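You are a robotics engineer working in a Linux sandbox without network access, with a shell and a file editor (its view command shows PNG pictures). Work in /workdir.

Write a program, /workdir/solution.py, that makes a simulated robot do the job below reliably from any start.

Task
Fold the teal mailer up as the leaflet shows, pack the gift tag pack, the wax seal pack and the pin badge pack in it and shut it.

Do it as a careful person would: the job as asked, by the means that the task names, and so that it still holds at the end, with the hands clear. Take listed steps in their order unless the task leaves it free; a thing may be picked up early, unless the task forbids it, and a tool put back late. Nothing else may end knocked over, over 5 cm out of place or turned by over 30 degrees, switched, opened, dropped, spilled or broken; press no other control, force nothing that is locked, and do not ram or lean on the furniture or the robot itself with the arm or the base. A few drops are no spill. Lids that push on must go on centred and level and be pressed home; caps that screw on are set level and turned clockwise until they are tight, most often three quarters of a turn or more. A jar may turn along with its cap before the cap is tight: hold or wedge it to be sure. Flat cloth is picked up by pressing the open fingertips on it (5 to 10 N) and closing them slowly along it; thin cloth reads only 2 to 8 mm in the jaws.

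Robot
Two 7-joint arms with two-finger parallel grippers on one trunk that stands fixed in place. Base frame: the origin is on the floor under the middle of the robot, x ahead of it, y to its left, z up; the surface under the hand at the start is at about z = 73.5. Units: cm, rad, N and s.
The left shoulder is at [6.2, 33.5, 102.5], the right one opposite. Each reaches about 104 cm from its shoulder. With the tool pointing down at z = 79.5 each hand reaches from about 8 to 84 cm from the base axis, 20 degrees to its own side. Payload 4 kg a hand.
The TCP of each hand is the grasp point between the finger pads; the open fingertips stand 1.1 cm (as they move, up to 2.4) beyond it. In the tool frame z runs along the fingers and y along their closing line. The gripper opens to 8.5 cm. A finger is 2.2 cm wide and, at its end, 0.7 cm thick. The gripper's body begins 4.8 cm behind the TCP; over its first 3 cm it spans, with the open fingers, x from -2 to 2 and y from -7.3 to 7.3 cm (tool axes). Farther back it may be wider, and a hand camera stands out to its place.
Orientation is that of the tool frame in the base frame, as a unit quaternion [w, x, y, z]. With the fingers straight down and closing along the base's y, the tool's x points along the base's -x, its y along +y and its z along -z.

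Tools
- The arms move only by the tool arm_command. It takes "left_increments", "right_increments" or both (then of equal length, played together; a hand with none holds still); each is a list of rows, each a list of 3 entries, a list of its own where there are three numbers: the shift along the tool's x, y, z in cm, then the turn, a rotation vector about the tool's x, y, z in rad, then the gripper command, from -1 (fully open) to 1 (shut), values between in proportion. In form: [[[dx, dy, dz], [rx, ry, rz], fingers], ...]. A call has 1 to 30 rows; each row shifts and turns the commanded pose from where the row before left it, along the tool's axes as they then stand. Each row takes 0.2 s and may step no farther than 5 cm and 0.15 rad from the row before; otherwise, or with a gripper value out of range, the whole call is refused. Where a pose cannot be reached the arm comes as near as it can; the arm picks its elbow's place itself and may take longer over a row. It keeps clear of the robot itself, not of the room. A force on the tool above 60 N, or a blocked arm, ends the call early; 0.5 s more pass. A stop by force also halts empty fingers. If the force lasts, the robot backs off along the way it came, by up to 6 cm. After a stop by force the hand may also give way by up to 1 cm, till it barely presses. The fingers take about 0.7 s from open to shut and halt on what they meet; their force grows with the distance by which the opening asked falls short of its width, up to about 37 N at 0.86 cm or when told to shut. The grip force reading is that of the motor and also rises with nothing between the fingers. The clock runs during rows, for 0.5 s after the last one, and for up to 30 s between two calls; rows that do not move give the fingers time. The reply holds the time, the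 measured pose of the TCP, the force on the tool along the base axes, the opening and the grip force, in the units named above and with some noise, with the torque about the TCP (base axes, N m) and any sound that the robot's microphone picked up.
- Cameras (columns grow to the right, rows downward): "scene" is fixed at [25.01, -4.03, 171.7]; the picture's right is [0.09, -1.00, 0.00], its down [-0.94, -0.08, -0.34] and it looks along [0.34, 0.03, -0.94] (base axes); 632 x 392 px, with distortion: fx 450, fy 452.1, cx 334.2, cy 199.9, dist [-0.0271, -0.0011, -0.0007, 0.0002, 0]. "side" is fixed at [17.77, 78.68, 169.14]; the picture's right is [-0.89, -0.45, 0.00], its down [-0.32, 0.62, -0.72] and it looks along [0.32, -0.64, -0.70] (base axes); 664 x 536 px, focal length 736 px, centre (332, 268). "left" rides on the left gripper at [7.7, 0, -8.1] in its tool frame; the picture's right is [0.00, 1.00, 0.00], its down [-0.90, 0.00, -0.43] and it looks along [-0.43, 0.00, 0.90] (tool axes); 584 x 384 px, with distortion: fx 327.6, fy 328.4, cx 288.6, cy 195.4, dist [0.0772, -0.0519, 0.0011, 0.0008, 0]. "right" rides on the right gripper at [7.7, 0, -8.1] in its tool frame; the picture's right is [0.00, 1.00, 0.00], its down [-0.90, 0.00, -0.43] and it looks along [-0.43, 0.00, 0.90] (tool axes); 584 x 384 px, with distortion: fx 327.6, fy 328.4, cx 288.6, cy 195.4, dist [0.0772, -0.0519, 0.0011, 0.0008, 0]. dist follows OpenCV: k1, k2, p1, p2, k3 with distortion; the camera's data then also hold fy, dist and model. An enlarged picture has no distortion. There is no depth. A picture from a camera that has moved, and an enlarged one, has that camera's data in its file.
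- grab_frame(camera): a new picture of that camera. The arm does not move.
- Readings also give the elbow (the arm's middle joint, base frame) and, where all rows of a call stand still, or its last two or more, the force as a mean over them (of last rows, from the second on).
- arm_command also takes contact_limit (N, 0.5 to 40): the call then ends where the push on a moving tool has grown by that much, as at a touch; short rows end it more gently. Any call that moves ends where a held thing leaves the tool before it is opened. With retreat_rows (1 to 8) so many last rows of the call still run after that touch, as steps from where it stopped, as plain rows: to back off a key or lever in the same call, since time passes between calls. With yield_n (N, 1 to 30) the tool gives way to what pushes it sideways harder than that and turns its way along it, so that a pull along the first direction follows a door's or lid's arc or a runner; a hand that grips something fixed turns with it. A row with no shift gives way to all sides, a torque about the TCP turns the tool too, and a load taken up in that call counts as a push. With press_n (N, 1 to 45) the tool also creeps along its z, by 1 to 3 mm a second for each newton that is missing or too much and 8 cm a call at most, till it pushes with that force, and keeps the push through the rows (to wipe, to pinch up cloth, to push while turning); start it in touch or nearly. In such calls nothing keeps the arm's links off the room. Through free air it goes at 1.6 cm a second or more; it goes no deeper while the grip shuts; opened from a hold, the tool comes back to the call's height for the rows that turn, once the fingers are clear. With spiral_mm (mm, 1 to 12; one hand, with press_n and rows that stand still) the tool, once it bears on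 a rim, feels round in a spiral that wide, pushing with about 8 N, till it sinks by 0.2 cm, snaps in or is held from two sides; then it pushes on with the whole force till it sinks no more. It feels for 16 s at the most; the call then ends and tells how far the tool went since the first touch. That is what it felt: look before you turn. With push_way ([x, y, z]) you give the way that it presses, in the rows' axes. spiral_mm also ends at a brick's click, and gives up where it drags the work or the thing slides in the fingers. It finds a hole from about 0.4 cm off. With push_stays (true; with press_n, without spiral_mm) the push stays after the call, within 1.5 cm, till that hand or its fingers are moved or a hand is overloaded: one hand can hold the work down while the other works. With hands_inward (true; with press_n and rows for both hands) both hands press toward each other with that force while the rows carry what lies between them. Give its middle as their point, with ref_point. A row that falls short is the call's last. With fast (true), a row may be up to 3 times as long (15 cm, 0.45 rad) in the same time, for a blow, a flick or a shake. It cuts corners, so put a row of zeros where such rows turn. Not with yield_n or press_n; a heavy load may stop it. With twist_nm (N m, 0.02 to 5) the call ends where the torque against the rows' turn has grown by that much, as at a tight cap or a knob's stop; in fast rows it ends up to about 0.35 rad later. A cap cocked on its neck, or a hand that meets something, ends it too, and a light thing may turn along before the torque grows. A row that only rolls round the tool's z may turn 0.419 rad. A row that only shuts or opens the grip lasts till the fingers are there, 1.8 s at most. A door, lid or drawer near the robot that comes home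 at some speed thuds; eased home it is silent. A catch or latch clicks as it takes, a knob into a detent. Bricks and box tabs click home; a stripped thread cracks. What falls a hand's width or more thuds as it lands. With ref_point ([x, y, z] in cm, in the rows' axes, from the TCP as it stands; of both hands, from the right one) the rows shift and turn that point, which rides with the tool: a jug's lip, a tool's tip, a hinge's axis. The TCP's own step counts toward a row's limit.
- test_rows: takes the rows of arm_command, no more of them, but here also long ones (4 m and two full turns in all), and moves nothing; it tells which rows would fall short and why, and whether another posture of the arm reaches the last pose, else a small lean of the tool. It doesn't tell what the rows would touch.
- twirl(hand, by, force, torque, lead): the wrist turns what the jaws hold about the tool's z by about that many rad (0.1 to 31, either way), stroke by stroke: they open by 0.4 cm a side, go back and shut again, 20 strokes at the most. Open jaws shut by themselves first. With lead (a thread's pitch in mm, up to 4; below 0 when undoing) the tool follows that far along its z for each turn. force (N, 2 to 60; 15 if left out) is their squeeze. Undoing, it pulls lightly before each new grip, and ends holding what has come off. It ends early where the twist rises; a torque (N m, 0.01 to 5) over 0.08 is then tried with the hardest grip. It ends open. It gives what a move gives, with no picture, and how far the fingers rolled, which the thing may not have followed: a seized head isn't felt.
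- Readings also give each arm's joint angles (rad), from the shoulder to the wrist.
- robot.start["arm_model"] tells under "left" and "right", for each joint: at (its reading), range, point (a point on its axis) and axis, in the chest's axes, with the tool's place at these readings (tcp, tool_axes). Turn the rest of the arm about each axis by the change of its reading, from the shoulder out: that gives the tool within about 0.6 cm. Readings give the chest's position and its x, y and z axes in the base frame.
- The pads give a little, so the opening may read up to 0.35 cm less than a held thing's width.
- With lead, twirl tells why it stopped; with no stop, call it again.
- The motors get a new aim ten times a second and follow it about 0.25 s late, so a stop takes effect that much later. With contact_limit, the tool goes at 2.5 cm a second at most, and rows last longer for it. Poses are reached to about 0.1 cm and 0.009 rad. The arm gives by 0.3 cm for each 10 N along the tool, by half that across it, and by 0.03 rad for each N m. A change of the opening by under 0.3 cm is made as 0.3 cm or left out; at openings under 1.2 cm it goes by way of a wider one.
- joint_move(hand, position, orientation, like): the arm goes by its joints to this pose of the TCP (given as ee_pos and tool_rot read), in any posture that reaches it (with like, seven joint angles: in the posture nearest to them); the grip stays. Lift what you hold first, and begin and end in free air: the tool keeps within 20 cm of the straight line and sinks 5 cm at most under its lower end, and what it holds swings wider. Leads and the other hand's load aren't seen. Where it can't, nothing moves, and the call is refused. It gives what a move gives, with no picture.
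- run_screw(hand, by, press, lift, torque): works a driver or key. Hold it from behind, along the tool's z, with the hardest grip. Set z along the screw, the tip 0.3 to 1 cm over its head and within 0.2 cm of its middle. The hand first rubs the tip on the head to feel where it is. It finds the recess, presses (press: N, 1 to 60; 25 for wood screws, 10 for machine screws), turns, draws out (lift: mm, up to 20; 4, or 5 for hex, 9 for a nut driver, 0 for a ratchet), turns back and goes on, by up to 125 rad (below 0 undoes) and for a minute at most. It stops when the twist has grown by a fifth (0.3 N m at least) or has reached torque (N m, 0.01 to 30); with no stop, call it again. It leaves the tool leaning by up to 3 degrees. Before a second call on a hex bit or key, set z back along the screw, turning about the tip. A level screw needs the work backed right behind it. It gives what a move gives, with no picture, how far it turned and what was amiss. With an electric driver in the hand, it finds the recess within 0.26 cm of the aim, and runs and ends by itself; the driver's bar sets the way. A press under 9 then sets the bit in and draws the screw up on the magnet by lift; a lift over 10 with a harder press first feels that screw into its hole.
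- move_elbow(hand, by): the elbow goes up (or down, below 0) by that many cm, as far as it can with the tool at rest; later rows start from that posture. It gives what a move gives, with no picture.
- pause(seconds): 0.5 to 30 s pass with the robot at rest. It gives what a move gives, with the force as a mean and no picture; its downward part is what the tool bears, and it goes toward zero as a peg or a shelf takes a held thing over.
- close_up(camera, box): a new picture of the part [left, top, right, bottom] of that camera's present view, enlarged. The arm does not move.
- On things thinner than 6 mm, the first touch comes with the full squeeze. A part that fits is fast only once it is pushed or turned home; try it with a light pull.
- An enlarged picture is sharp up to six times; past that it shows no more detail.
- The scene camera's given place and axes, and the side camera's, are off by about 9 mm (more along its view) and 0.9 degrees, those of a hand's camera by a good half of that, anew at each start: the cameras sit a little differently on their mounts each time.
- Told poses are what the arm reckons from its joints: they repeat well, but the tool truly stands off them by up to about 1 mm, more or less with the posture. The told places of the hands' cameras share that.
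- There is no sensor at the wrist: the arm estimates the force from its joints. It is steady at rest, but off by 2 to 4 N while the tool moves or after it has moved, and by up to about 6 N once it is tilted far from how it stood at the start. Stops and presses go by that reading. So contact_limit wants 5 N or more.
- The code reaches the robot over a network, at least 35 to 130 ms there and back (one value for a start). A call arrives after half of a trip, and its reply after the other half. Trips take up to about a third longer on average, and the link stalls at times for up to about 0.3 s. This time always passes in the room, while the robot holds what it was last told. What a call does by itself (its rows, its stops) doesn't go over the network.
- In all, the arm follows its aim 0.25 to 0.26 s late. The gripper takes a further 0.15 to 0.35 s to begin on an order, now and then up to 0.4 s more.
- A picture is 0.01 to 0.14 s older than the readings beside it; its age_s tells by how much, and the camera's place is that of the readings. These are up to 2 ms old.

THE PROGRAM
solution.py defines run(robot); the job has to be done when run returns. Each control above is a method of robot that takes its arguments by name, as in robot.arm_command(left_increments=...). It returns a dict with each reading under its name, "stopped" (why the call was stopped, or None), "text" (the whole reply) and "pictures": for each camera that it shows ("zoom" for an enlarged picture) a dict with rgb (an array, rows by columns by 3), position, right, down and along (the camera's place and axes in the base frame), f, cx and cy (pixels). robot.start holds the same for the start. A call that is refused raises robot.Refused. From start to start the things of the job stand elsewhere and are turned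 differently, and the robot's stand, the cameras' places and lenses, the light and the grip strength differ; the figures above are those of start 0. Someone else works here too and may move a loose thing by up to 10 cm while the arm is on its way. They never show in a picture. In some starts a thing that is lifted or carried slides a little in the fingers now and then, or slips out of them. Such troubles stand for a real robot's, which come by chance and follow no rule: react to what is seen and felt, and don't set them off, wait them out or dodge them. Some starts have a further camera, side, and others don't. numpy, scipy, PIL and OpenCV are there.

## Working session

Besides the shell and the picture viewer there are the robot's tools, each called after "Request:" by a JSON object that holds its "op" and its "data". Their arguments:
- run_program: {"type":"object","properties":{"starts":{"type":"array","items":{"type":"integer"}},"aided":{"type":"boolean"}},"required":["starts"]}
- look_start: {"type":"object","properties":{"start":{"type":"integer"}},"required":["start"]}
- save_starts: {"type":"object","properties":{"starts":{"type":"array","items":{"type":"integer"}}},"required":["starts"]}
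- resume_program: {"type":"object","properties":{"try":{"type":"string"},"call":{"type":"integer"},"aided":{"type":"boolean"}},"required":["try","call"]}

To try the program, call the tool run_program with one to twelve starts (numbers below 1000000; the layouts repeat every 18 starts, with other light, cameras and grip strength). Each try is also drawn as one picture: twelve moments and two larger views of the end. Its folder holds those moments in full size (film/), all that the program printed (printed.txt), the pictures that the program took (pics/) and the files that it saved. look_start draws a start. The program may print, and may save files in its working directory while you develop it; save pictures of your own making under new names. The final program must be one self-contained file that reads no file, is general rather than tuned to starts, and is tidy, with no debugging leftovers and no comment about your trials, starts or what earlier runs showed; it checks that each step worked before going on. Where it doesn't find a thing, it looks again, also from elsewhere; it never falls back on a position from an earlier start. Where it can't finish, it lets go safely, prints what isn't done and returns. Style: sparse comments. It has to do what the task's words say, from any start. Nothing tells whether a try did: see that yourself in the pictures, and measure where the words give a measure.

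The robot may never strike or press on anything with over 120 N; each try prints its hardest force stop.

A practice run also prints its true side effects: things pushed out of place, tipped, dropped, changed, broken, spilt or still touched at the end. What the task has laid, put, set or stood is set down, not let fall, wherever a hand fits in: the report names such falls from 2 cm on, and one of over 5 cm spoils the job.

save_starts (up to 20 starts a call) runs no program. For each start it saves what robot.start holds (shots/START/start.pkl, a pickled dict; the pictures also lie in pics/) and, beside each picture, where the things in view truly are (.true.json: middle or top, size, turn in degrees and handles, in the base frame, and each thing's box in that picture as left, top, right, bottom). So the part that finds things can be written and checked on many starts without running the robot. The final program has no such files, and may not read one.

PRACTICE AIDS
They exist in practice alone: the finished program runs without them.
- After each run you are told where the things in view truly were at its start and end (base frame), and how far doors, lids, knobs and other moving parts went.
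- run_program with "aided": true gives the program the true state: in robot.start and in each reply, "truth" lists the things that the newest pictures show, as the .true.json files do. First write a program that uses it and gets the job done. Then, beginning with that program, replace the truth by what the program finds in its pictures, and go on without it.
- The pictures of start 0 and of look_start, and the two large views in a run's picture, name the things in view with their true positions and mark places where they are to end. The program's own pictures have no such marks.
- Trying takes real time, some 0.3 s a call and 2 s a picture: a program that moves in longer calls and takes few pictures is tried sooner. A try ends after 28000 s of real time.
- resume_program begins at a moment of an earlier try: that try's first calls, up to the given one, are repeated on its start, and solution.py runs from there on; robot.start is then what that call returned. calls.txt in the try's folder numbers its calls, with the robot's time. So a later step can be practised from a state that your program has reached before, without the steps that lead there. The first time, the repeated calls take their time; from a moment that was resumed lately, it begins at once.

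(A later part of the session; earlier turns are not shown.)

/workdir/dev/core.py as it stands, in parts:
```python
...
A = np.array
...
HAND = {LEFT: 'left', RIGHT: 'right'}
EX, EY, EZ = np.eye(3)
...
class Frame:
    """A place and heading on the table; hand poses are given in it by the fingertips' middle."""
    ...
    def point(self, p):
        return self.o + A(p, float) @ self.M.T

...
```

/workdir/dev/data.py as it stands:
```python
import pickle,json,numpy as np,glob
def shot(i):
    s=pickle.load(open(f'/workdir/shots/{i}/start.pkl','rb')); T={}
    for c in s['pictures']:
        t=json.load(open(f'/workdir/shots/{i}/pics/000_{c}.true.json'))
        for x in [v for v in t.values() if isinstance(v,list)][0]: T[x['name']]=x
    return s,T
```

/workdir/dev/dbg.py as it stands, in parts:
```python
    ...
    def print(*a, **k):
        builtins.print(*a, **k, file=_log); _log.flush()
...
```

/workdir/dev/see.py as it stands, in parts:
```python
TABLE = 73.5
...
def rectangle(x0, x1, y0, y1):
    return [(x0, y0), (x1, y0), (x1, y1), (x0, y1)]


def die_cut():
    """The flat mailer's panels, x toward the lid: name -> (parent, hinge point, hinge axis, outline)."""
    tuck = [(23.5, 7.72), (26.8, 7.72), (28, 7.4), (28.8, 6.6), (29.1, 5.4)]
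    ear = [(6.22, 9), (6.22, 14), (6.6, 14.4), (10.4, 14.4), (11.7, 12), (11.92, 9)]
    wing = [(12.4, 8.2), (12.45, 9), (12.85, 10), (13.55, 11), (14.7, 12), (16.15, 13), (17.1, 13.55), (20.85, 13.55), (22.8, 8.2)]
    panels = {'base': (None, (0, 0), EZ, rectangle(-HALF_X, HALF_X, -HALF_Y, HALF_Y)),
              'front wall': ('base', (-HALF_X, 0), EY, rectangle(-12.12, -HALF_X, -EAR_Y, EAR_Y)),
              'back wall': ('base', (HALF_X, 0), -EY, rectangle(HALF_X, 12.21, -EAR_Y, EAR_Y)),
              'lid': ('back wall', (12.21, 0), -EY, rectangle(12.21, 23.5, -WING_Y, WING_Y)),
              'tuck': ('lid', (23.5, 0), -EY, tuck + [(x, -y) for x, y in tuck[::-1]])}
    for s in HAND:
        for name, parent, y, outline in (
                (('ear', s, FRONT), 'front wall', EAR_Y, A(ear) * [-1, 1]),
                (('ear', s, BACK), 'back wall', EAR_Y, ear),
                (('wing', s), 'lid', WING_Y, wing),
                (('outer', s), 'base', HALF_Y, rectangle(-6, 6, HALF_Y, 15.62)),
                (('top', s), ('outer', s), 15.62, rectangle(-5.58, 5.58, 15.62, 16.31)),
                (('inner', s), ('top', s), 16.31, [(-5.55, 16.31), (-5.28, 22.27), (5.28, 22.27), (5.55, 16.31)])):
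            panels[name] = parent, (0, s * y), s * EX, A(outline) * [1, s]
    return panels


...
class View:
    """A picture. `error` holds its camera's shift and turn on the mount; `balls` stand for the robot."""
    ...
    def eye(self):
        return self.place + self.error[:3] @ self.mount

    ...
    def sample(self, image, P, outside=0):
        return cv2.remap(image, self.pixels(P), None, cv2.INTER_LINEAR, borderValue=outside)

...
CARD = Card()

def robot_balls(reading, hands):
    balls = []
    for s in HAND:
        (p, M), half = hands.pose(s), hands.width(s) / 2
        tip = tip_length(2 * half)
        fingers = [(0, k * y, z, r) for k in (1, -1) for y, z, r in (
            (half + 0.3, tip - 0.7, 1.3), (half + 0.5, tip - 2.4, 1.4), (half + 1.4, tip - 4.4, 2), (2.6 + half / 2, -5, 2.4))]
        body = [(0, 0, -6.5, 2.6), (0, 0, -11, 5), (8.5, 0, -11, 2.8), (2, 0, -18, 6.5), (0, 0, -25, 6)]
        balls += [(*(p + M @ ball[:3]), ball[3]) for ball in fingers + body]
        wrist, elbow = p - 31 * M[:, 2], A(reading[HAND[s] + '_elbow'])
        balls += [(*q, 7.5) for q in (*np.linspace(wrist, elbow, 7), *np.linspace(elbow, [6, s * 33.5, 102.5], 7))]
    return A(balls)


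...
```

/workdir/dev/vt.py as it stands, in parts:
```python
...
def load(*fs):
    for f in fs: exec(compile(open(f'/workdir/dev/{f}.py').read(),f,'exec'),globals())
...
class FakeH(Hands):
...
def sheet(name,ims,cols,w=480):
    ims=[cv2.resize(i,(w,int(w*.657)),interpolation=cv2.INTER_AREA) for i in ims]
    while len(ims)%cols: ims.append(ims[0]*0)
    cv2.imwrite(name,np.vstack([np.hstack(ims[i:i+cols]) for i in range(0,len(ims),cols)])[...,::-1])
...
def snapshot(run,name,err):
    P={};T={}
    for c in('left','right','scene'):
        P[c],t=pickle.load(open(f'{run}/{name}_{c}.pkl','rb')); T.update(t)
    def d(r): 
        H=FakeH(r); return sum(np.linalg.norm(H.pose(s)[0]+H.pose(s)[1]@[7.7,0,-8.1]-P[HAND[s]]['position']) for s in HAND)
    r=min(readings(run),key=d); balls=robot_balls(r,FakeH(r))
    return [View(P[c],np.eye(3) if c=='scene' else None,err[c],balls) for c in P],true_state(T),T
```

```bash
cd /workdir; python3 - <<'E'
s=open('dev/see.py').read()
s=s.replace("wing = [(12.4, 8.2), (12.45, 9), (12.85, 10), (13.55, 11), (14.7, 12), (16.15, 13), (17.1, 13.55), (20.85, 13.55), (22.8, 8.2)]",
 "wing = [(12.45, 8.2), (12.55, 9), (13, 10), (13.7, 10.95), (14.8, 11.9), (17.2, 13.52), (20.85, 13.55), (22.9, 8.2)]")
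s=s.replace("def robot_balls(reading, hands):","def robot_balls(hands):").replace("A(reading[HAND[s] + '_elbow'])","A(hands.last[HAND[s] + '_elbow'])")
s+='''

PACK_HEIGHT = 1.6
PACKS = {'gift tag pack': (8.8, 5.2, (0.5, -1, 0.5), 0.2),  # length, width, rim colour in log RGB, its usual strength
         'pin badge pack': (7.8, 4.4, (0, 1, -1), 0.8),
         'wax seal pack': (7.0, 4.8, (1, -1, 0), 0.8)}


def spot_pack(view, name, centre, span, cell, step):
    """Looks for the pack's label inside its coloured rim. Returns how clear it is, and its frame."""
    length, width, colour, strength = PACKS[name]
    n = int(span / cell)
    grid = np.mgrid[-n:n + 1, -n:n + 1, 0:1][..., 0].T * cell
    tint = view.sample(np.log(view.rgb + 12) @ np.float32(colour), centre + grid, 0)
    strip, best = max(1, round(0.3 / cell)), (0, None)
    for yaw in range(0, 180, step):
        image = cv2.warpAffine(tint, cv2.getRotationMatrix2D((n, n), yaw, 1), tint.shape)
        sides = []
        for axis, far, long in ((1, length, width), (0, width, length)):
            band = cv2.blur(image, (strip, int(0.75 * long / cell) | 1)[::2 * axis - 1])
            rim, label = round((far / 2 - 0.17) / cell), round((far / 2 - 0.65) / cell)
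            sides += [np.roll(band, k * rim, axis) - np.roll(band, k * label, axis) for k in (1, -1)]
        score = (np.min(sides, 0) * 3 + np.mean(sides, 0)) / 4 / strength
        if score.max() > best[0]:
            best = score.max(), Frame(Frame(centre, yaw).point(grid.reshape(-1, 3)[score.argmax()]) - PACK_HEIGHT * EZ, yaw)
    return best


class Table:
    """Where the table top is bare or under the flat mailer, and where it ends."""
    CELL = 0.25
    XS, YS = np.arange(25, 95, CELL), np.arange(-70, 65, CELL)

    def __init__(self, views, state):
        self.grid = np.stack(np.meshgrid(self.XS, self.YS, [TABLE], indexing='ij'), -1)[:, :, 0]
        self.bare = np.zeros(self.grid.shape[:2], bool)
        blank = self.distance(self.blank(frame(state)))
        for view in views:
            rgb = view.sample(cv2.GaussianBlur(view.rgb, (0, 0), 1), self.grid)
            teal = view.sample(view.teal, self.grid) > 0
            r, g, b = np.moveaxis(np.log(rgb + 3), -1, 0)
            wood, card = (blank > 1) & (blank < 4) & (rgb[..., 0] > 0), (blank == 0) & teal
            if min(wood.sum(), card.sum()) > 500:
                wood &= g > np.percentile(g[wood], 50)
                yellow = (np.median((g - b)[wood]) + np.median((g - b)[card])) / 2
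                self.bare |= (g - b > yellow) & (abs(r - g - np.median((r - g)[wood])) < 0.12) & (g > np.median(g[wood]) - 0.6)
        self.bare = cv2.medianBlur(np.uint8(self.bare), 5) > 0
        beside = (abs(self.YS - state[1]) < 28) & (blank > 1)
        self.edge = self.XS[np.argmax((self.bare & beside).sum(1) > 0.5 * beside.sum(1))] - self.CELL / 2
        self.bare |= (blank < 1) & (self.grid[..., 0] > self.edge)

    def cover(self, outlines):
        image = np.zeros(self.bare.shape, np.uint8)
        for outline in outlines:
            cv2.fillConvexPoly(image, np.int32(np.round((outline[:, 1::-1] - [self.YS[0], self.XS[0]]) / self.CELL)), 1)
        return image > 0

    def blank(self, *frames):
        return self.cover(B.point(np.c_[outline, np.zeros(len(outline))]) for B in frames for outline in CARD.outlines)

    def pack(self, name, P):
        return self.cover([P.point(A(rectangle(-0.5, 0.5, -0.5, 0.5)) @ np.eye(2, 3) * [*PACKS[name][:2], 0])])

    def distance(self, mask):
        return cv2.distanceTransform(np.uint8(~mask), cv2.DIST_L2, 5) * self.CELL

    def stretch(self, y):
        """The ends of the free stretch along the front edge that holds `y`."""
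        blocked = self.YS[self.bare[abs(self.XS - self.edge - 15) < 10].mean(0) < 0.6]
        return max(blocked[blocked < y], default=self.YS[0]), min(blocked[blocked > y], default=self.YS[-1])


def frame(state):
    return Frame([state[0], state[1], TABLE], state[2])
'''
open('dev/see.py','w').write(s)
s=open('dev/vt.py').read().replace("robot_balls(r,FakeH(r))","robot_balls(FakeH(r))"); open('dev/vt.py','w').write(s)
E
cat > /tmp/t.py <<'E'
exec(open('/workdir/dev/vt.py').read())
FIT=pickle.load(open('/workdir/dev/fit36.pkl','rb')); ims=[]
for i in range(0,36):
    s,T=shot(i); balls=robot_balls(FakeH(s)); st,err=FIT[i]; t0=time.process_time()
    V=[View(s['pictures'][c],np.eye(3) if c=='scene' else None,err[c],balls) for c in err]
    tb=Table(V,st); o=''; t1=time.process_time()
    for n in PACKS:
        t=T[n]; o+=' |'
        for v in V:
            sc,P=spot_pack(v,n,A([62,0,75.1]),48,.2,6); e=np.linalg.norm(P.o[:2]-t['centre'][:2])
            o+=f' {sc:.2f}'+(f'({e:.1f},{(P.yaw-t["yaw"]+90)%180-90:.0f})' if e<1.5 else 'X')
        tb.bare|=tb.distance(tb.pack(n,Frame([*t['centre'][:2],73.5],t['yaw'])))<1.5
    print(i,tb.edge,*tb.stretch(st[1]),o,f'{t1-t0:.1f} {time.process_time()-t1:.1f}')
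    ims.append(np.uint8(tb.bare[::-1,::-1,None]*[200,200,200]))
sheet('/workdir/v/a.png',ims,9,200)
E
timeout 550 python3 /tmp/t.py
```

```text
0 40.125 -42.5 30.0  | 0.39(0.0,-2) 0.89(0.2,-2) 0.20X | 0.31(0.3,2) 0.40(0.2,2) 0.36(0.1,2) | 0.23X 0.13X 0.58(0.2,2) 0.1 1.6
1 45.125 -37.5 35.0  | 0.34X 0.78(0.1,-2) 0.25X | 0.30(0.2,1) 0.05X 0.52(0.2,1) | 0.39(0.2,4) 0.12X 0.66(0.2,4) 0.1 1.7
2 40.125 -47.25 25.0  | 0.45(0.4,-3) 0.76(0.3,-3) 0.23X | 0.44(0.2,0) 0.09X 0.51(0.2,0) | 0.14X 0.11X 0.63(0.2,2) 0.1 1.4
3 40.125 -37.75 35.0  | 0.53(0.1,4) 1.17(0.2,-2) 0.25X | 0.42(0.1,-2) 0.11(0.4,4) 0.51(0.4,-2) | 0.66(0.0,-3) 0.12X 0.72(0.0,3) 0.1 1.8
4 45.125 -27.5 45.0  | 0.41(0.1,-1) 0.57(0.3,-1) 0.29X | 0.34(0.1,-2) 0.24(0.4,-2) 0.13(0.3,4) | 0.15X 0.19X 0.67(0.1,-3) 0.1 1.7
5 40.125 -38.0 35.0  | 0.31X 0.82(0.2,0) 0.18X | 0.35(0.4,2) 0.06X 0.57(0.6,2) | 0.18X 0.17X 0.66(0.2,1) 0.1 1.7
6 45.125 -32.5 39.75  | 0.36(0.3,-3) 0.57(0.4,3) 0.21X | 0.35(0.1,2) 0.29(0.2,2) 0.39(0.4,2) | 0.49(0.2,-1) 0.14X 0.46(0.4,5) 0.1 1.6
7 40.125 -42.5 29.75  | 0.30(0.1,0) 0.75(0.1,0) 0.19X | 0.48(0.3,-1) 0.57(0.2,-1) 0.59(0.1,-1) | 0.14X 0.10X 0.75(0.1,-2) 0.1 1.6
8 35.125 -37.5 34.75  | 0.57(0.4,3) 0.18X 0.25X | 0.52(0.4,2) 0.08(0.1,2) 0.33(0.1,2) | 0.73(0.2,1) 0.13X 0.46(0.1,1) 0.1 1.5
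9 40.375 -42.0 30.0  | 0.38(0.6,-3) 0.44(0.3,3) 0.21X | 0.46(0.7,0) 0.27(0.2,0) 0.58(0.5,0) | 0.15X 0.10X 0.65(0.4,2) 0.1 1.3
10 35.875 -42.25 30.25  | 0.33(0.9,0) 0.27X 0.21X | 0.12X 0.06X 0.55(0.2,-2) | 0.47(0.7,0) 0.13X 0.11X 0.1 1.6
11 40.125 -38.0 35.0  | 0.22X 0.85(0.1,1) 0.19X | 0.41(0.1,0) 0.08X 0.36(0.2,0) | 0.50(0.1,-2) 0.13X 0.33(0.1,-2) 0.1 1.4
12 45.125 -34.0 35.25  | 0.28X 0.14X 0.23X | 0.33(0.1,1) 0.07X 0.38(0.2,1) | 0.44(0.0,1) 0.10X 0.65(0.2,1) 0.1 1.4
13 45.125 -37.5 34.75  | 0.31X 0.74(0.2,1) 0.17X | 0.43(0.1,2) 0.40(0.3,-4) 0.34(0.3,2) | 0.54(0.3,-1) 0.18X 0.53(0.2,-1) 0.1 1.7
14 39.875 -37.75 35.0  | 0.32X 1.25(0.2,1) 0.35X | 0.43(0.3,4) 0.07X 0.51(0.3,-2) | 0.54(0.1,0) 0.18X 0.68(0.2,0) 0.1 1.6
15 35.375 -32.5 39.5  | 0.34X 1.02(0.3,2) 0.24X | 0.14X 0.28(0.3,4) 0.65(0.2,-2) | 0.49(0.1,-1) 0.20(0.2,-1) 0.48(0.3,-1) 0.1 1.5
16 44.875 -38.0 35.0  | 0.39(0.3,-2) 0.56(0.1,4) 0.22X | 0.28(0.2,-4) 0.05X 0.44(0.1,2) | 0.24(0.2,8) 0.13X 0.50(0.2,2) 0.1 1.6
17 45.125 -43.0 30.0  | 0.22X 0.78(0.1,-2) 0.20X | 0.11(0.3,-17) 0.07X 0.62(0.2,1) | 0.34(0.1,4) 0.14X 0.79(0.2,-2) 0.1 1.3
18 40.125 -42.5 30.25  | 0.20X 0.51(0.0,-2) 0.27X | 0.38(0.1,2) 0.50(0.1,2) 0.56(0.2,2) | 0.15X 0.11X 0.78(0.2,2) 0.1 1.4
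19 45.125 -37.25 34.75  | 0.39X 0.43(0.3,-2) 0.29X | 0.37(0.2,1) 0.05X 0.53(0.2,1) | 0.63(0.2,4) 0.10X 0.76(0.1,-2) 0.1 1.5
20 39.875 -48.0 25.0  | 0.27X 0.76(0.2,-3) 0.23X | 0.51(0.2,0) 0.11(0.2,12) 0.39(0.4,0) | 0.58(0.1,2) 0.13X 0.46(0.1,2) 0.1 1.4
21 40.875 -33.75 34.75  | 0.41(0.3,-2) 1.01(0.2,-2) 0.40X | 0.44(0.2,-2) 0.10(0.4,4) 0.45(0.1,-2) | 0.71(0.2,-3) 0.12X 0.68(0.0,3) 0.1 1.5
22 45.125 -27.5 45.0  | 0.29(0.1,-1) 0.85(0.1,-1) 0.45X | 0.46(0.1,4) 0.09X 0.38(0.1,-2) | 0.43(0.1,-3) 0.14X 0.54(0.1,3) 0.1 1.5
23 40.125 -37.75 34.75  | 0.33X 0.90(0.3,0) 0.34X | 0.42(0.2,2) 0.06X 0.47(0.4,2) | 0.52(0.1,1) 0.13X 0.61(0.1,1) 0.1 1.8
24 45.125 -30.5 40.0  | 0.22X 0.33(0.2,-3) 0.23X | 0.29(0.2,2) 0.41(0.1,2) 0.39(0.1,2) | 0.40(0.1,-1) 0.14X 0.56(0.1,-1) 0.1 1.9
25 40.125 -42.75 30.25  | 0.24X 1.10(0.1,0) 0.19X | 0.42(0.1,-1) 0.47(0.1,-1) 0.55(0.1,-1) | 0.50(0.1,-2) 0.15X 0.80(0.2,-2) 0.1 1.7
26 34.875 -38.0 34.75  | 0.38(0.1,-3) 0.21X 0.26X | 0.31(0.3,2) 0.11(0.2,2) 0.56(0.2,2) | 0.35(0.2,1) 0.12X 0.82(0.1,1) 0.1 1.6
27 40.125 -42.75 30.0  | 0.28X 0.35(0.2,3) 0.16X | 0.24(0.5,0) 0.09X 0.34(0.1,0) | 0.35(0.3,-4) 0.15X 0.42(0.0,2) 0.1 1.5
28 34.875 -42.75 30.5  | 0.64(0.3,0) 0.90(0.1,0) 0.18X | 0.46(0.5,-2) 0.34(0.1,4) 0.50(0.2,-2) | 0.58(0.4,0) 0.15X 0.76(0.3,0) 0.1 1.6
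29 40.125 -37.5 35.0  | 0.42(0.1,1) 0.88(0.1,1) 0.24X | 0.50(0.1,0) 0.08X 0.38(0.1,0) | 0.65(0.1,-2) 0.15X 0.35(0.1,-2) 0.1 1.4
30 45.125 -38.0 35.25  | 0.54(0.2,-1) 0.27(0.4,5) 0.24X | 0.38(0.2,1) 0.12(0.6,13) 0.45(0.2,1) | 0.48(0.2,1) 0.27(0.2,1) 0.63(0.2,1) 0.1 1.6
31 45.125 -35.25 35.0  | 0.39X 0.48(0.1,1) 0.19X | 0.27(0.2,2) 0.13(0.4,2) 0.32(0.3,2) | 0.54(0.1,-1) 0.09X 0.45(0.2,-1) 0.1 1.5
32 40.125 -37.5 35.25  | 0.28X 1.01(0.1,1) 0.20X | 0.37(0.3,-2) 0.49(0.2,-2) 0.54(0.2,-2) | 0.18X 0.11X 0.87(0.2,1) 0.1 1.8
33 35.125 -32.5 40.0  | 0.25X 1.04(0.0,2) 0.36X | 0.11X 0.09X 0.66(0.1,4) | 0.32(0.1,-1) 0.49(0.1,-1) 0.60(0.3,-1) 0.1 1.8
34 45.125 -37.25 35.0  | 0.25(0.4,-2) 0.98(0.2,-2) 0.19X | 0.41(0.1,2) 0.06X 0.51(0.4,2) | 0.15X 0.16X 0.58(0.4,2) 0.1 1.7
35 45.125 -43.25 30.0  | 0.37(0.3,-2) 0.66(0.2,-2) 0.24X | 0.35(0.2,1) 0.06X 0.60(0.2,1) | 0.36(0.2,3) 0.15X 0.75(0.2,3) 0.1 1.5
```

View /workdir/v/a.png

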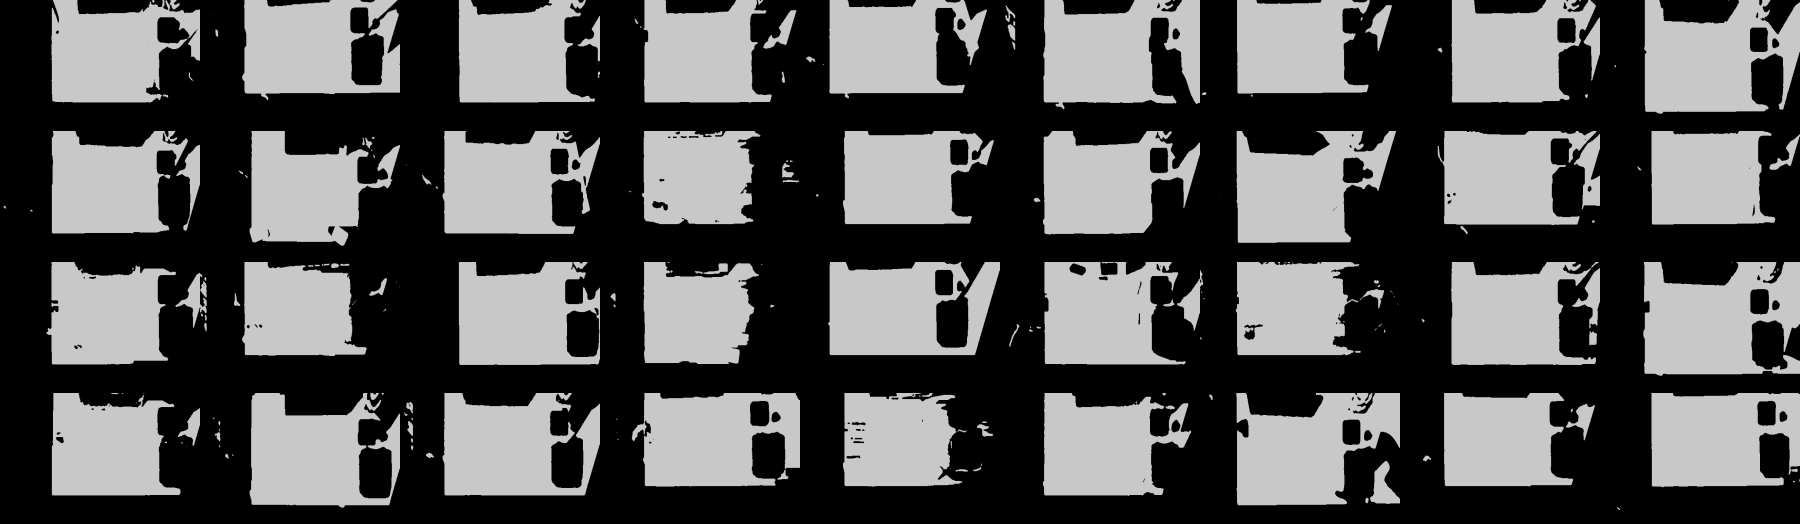

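```bash
cd /workdir; python3 - <<'E'
s=open('dev/see.py').read()
a=s.index("    tint = view.sample(np.log"); b=s.index("class Table:")
s=s[:a]+'''    rgb = view.sample(view.rgb, centre + grid)
    red = rgb[..., 0]
    if not red.any():
        return 0, None
    tint = np.log(rgb + 12) @ np.float32(colour) / strength
    dark = np.clip(0.8 - red / np.percentile(red[red > 0], 70), 0, 1)
    layers = np.float32(np.dstack([tint, tint + 5 * dark]))
    strip, best = max(1, round(0.3 / cell)), (0, None)
    for yaw in range(0, 180, step):
        image = cv2.warpAffine(layers, cv2.getRotationMatrix2D((n, n), yaw, 1), red.shape, borderValue=(0, 9))
        sides = []
        for axis, far, long in ((1, length, width), (0, width, length)):
            rim, label = cv2.split(cv2.blur(image, (strip, int(0.75 * long / cell) | 1)[::2 * axis - 1]))
            sides += [np.roll(rim, k * round((far / 2 - 0.17) / cell), axis) - np.roll(label, k * round((far / 2 - 0.65) / cell), axis)
                      for k in (1, -1)]
        score = 0.75 * np.min(sides, 0) + 0.25 * np.minimum(sides, 1).mean(0)
        if score.max() > best[0]:
            best = score.max(), Frame(Frame(centre, yaw).point(grid.reshape(-1, 3)[score.argmax()]) - PACK_HEIGHT * EZ, yaw)
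    return best


'''+s[b:]
s=s.replace("""                wood &= g > np.percentile(g[wood], 50)
                yellow = (np.median((g - b)[wood]) + np.median((g - b)[card])) / 2
                self.bare |= (g - b > yellow) & (abs(r - g - np.median((r - g)[wood])) < 0.12) & (g > np.median(g[wood]) - 0.6)""",
"""                wood &= g > np.percentile(g[wood], 30)
                yellow = (np.median((g - b)[wood]) + np.median((g - b)[card])) / 2
                self.bare |= (g - b > yellow) & (abs(r - g - np.median((r - g)[wood]) - 0.03) < 0.18) & (g > np.median(g[wood]) - 0.65)""")
open('dev/see.py','w').write(s)
E
sed -i "s/o+=f' {sc:.2f}'+.*/o+=f' {sc:.2f}'+('' if e<1 else 'X')/; s/e=np.linalg.norm(P.o\[:2\]-t\['centre'\]\[:2\])/e=np.linalg.norm(P.o[:2]-t['centre'][:2]) if P else 9/" /tmp/t.py; timeout 550 python3 /tmp/t.py | cut -c1-100
```

```text
0 39.875 -42.75 30.25  | 0.39 0.89 0.09X | 0.31 0.33 0.36 | 0.09X 0.10X 0.58 0.1 2.4
1 44.875 -37.5 35.5  | 0.10X 0.79 0.11X | 0.30 0.05X 0.51 | 0.39 0.12X 0.65 0.1 2.5
2 40.125 -47.25 25.0  | 0.45 0.76 0.10X | 0.44 0.05X 0.51 | 0.10X 0.08X 0.62 0.1 2.0
3 40.125 -37.75 35.0  | 0.53 1.11 0.09X | 0.42 0.05X 0.51 | 0.64 0.12X 0.73 0.1 2.7
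4 44.875 -27.5 45.25  | 0.41 0.57 0.13X | 0.34 0.14 0.06X | 0.10X 0.11X 0.66 0.1 3.4
5 39.875 -38.0 35.0  | 0.11X 0.81 0.11X | 0.33 0.05X 0.55 | 0.06 0.15X 0.64 0.1 2.7
6 45.125 -32.5 40.0  | 0.36 0.57 0.10X | 0.35 0.15 0.39 | 0.48 0.08X 0.45 0.1 2.1
7 40.125 -42.25 30.0  | 0.09X 0.76 0.10X | 0.45 0.56 0.58 | 0.13 0.11X 0.74 0.1 2.6
8 35.125 -37.5 34.75  | 0.57 0.06X 0.15X | 0.52 0.03X 0.33 | 0.72 0.03X 0.46 0.1 1.9
9 40.125 -42.0 30.0  | 0.38 0.44 0.11X | 0.46 0.13 0.54 | 0.09 0.08X 0.63 0.1 2.3
10 35.625 -42.25 30.25  | 0.32 0.07X 0.08X | 0.09 0.04X 0.54 | 0.46 0.05X 0.04X 0.1 3.3
11 39.875 -38.0 35.25  | 0.11X 0.85 0.13X | 0.41 0.04X 0.35 | 0.48 0.13X 0.33 0.1 3.1
12 45.125 -37.5 35.5  | 0.11 0.11 0.09X | 0.33 0.05X 0.37 | 0.43 0.07X 0.61 0.1 2.5
13 45.125 -37.75 35.0  | 0.20X 0.74 0.13X | 0.43 0.32 0.33 | 0.55 0.18X 0.52 0.1 3.2
14 39.875 -37.75 35.25  | 0.11X 1.17 0.09X | 0.42 0.04X 0.50 | 0.51 0.12X 0.67 0.1 2.6
15 35.125 -32.5 39.75  | 0.10X 1.00 0.17X | 0.08X 0.11 0.64 | 0.48 0.10X 0.47 0.1 3.4
16 44.875 -38.0 35.0  | 0.39 0.56 0.11X | 0.28 0.04X 0.44 | 0.10X 0.07X 0.49 0.1 2.1
17 45.125 -43.0 30.0  | 0.14X 0.78 0.16X | 0.10 0.05X 0.62 | 0.06X 0.14X 0.77 0.1 2.3
18 39.875 -42.5 30.25  | 0.09X 0.51 0.12X | 0.38 0.49 0.55 | 0.12 0.09X 0.77 0.1 1.9
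19 44.875 -37.75 35.0  | 0.10X 0.42 0.13X | 0.36 0.04X 0.53 | 0.61 0.09X 0.76 0.1 1.8
20 39.875 -48.0 25.25  | 0.09X 0.75 0.15X | 0.51 0.10 0.39 | 0.55 0.12X 0.45 0.1 1.8
21 39.875 -35.75 35.0  | 0.41 0.98 0.14X | 0.44 0.05X 0.44 | 0.69 0.12X 0.67 0.1 2.9
22 45.125 -27.5 45.25  | 0.11X 0.81 0.13X | 0.45 0.03X 0.37 | 0.42 0.13X 0.53 0.1 2.1
23 40.125 -37.75 34.75  | 0.12X 0.87 0.09X | 0.42 0.06X 0.46 | 0.51 0.13X 0.61 0.1 2.1
24 45.125 -32.75 30.5  | 0.11X 0.32 0.10X | 0.28 0.41 0.39 | 0.40 0.08X 0.56 0.1 2.2
25 39.875 -42.75 30.25  | 0.09X 1.07 0.12X | 0.41 0.46 0.54 | 0.49 0.15X 0.81 0.1 2.1
26 34.875 -38.0 34.75  | 0.38 0.06X 0.16X | 0.29 0.07X 0.54 | 0.34 0.03X 0.84 0.1 2.1
27 40.125 -42.75 30.0  | 0.08X 0.34 0.10X | 0.23 0.03X 0.34 | 0.34 0.07X 0.41 0.1 2.3
28 34.875 -42.75 30.75  | 0.63 0.90 0.12X | 0.45 0.35 0.50 | 0.57 0.15X 0.74 0.1 2.6
29 40.125 -37.5 35.0  | 0.29 0.88 0.12X | 0.49 0.04X 0.38 | 0.64 0.15X 0.35 0.1 2.2
30 44.875 -38.0 35.25  | 0.54 0.26 0.12X | 0.35 0.07X 0.45 | 0.48 0.12 0.62 0.1 2.3
31 44.875 -37.5 35.0  | 0.10X 0.48 0.11X | 0.26 0.06X 0.32 | 0.52 0.09X 0.45 0.1 2.0
32 39.875 -37.5 35.25  | 0.11X 1.00 0.11X | 0.35 0.49 0.54 | 0.06X 0.11X 0.86 0.1 2.1
33 35.125 -32.5 40.25  | 0.12X 1.00 0.29X | 0.10X 0.08X 0.65 | 0.32 0.48 0.59 0.1 2.0
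34 45.125 -37.0 35.25  | 0.08X 0.97 0.09X | 0.41 0.05X 0.50 | 0.08X 0.11X 0.58 0.1 2.5
35 44.875 -43.0 30.25  | 0.36 0.66 0.11X | 0.35 0.04X 0.57 | 0.35 0.15X 0.73 0.1 3.2
```

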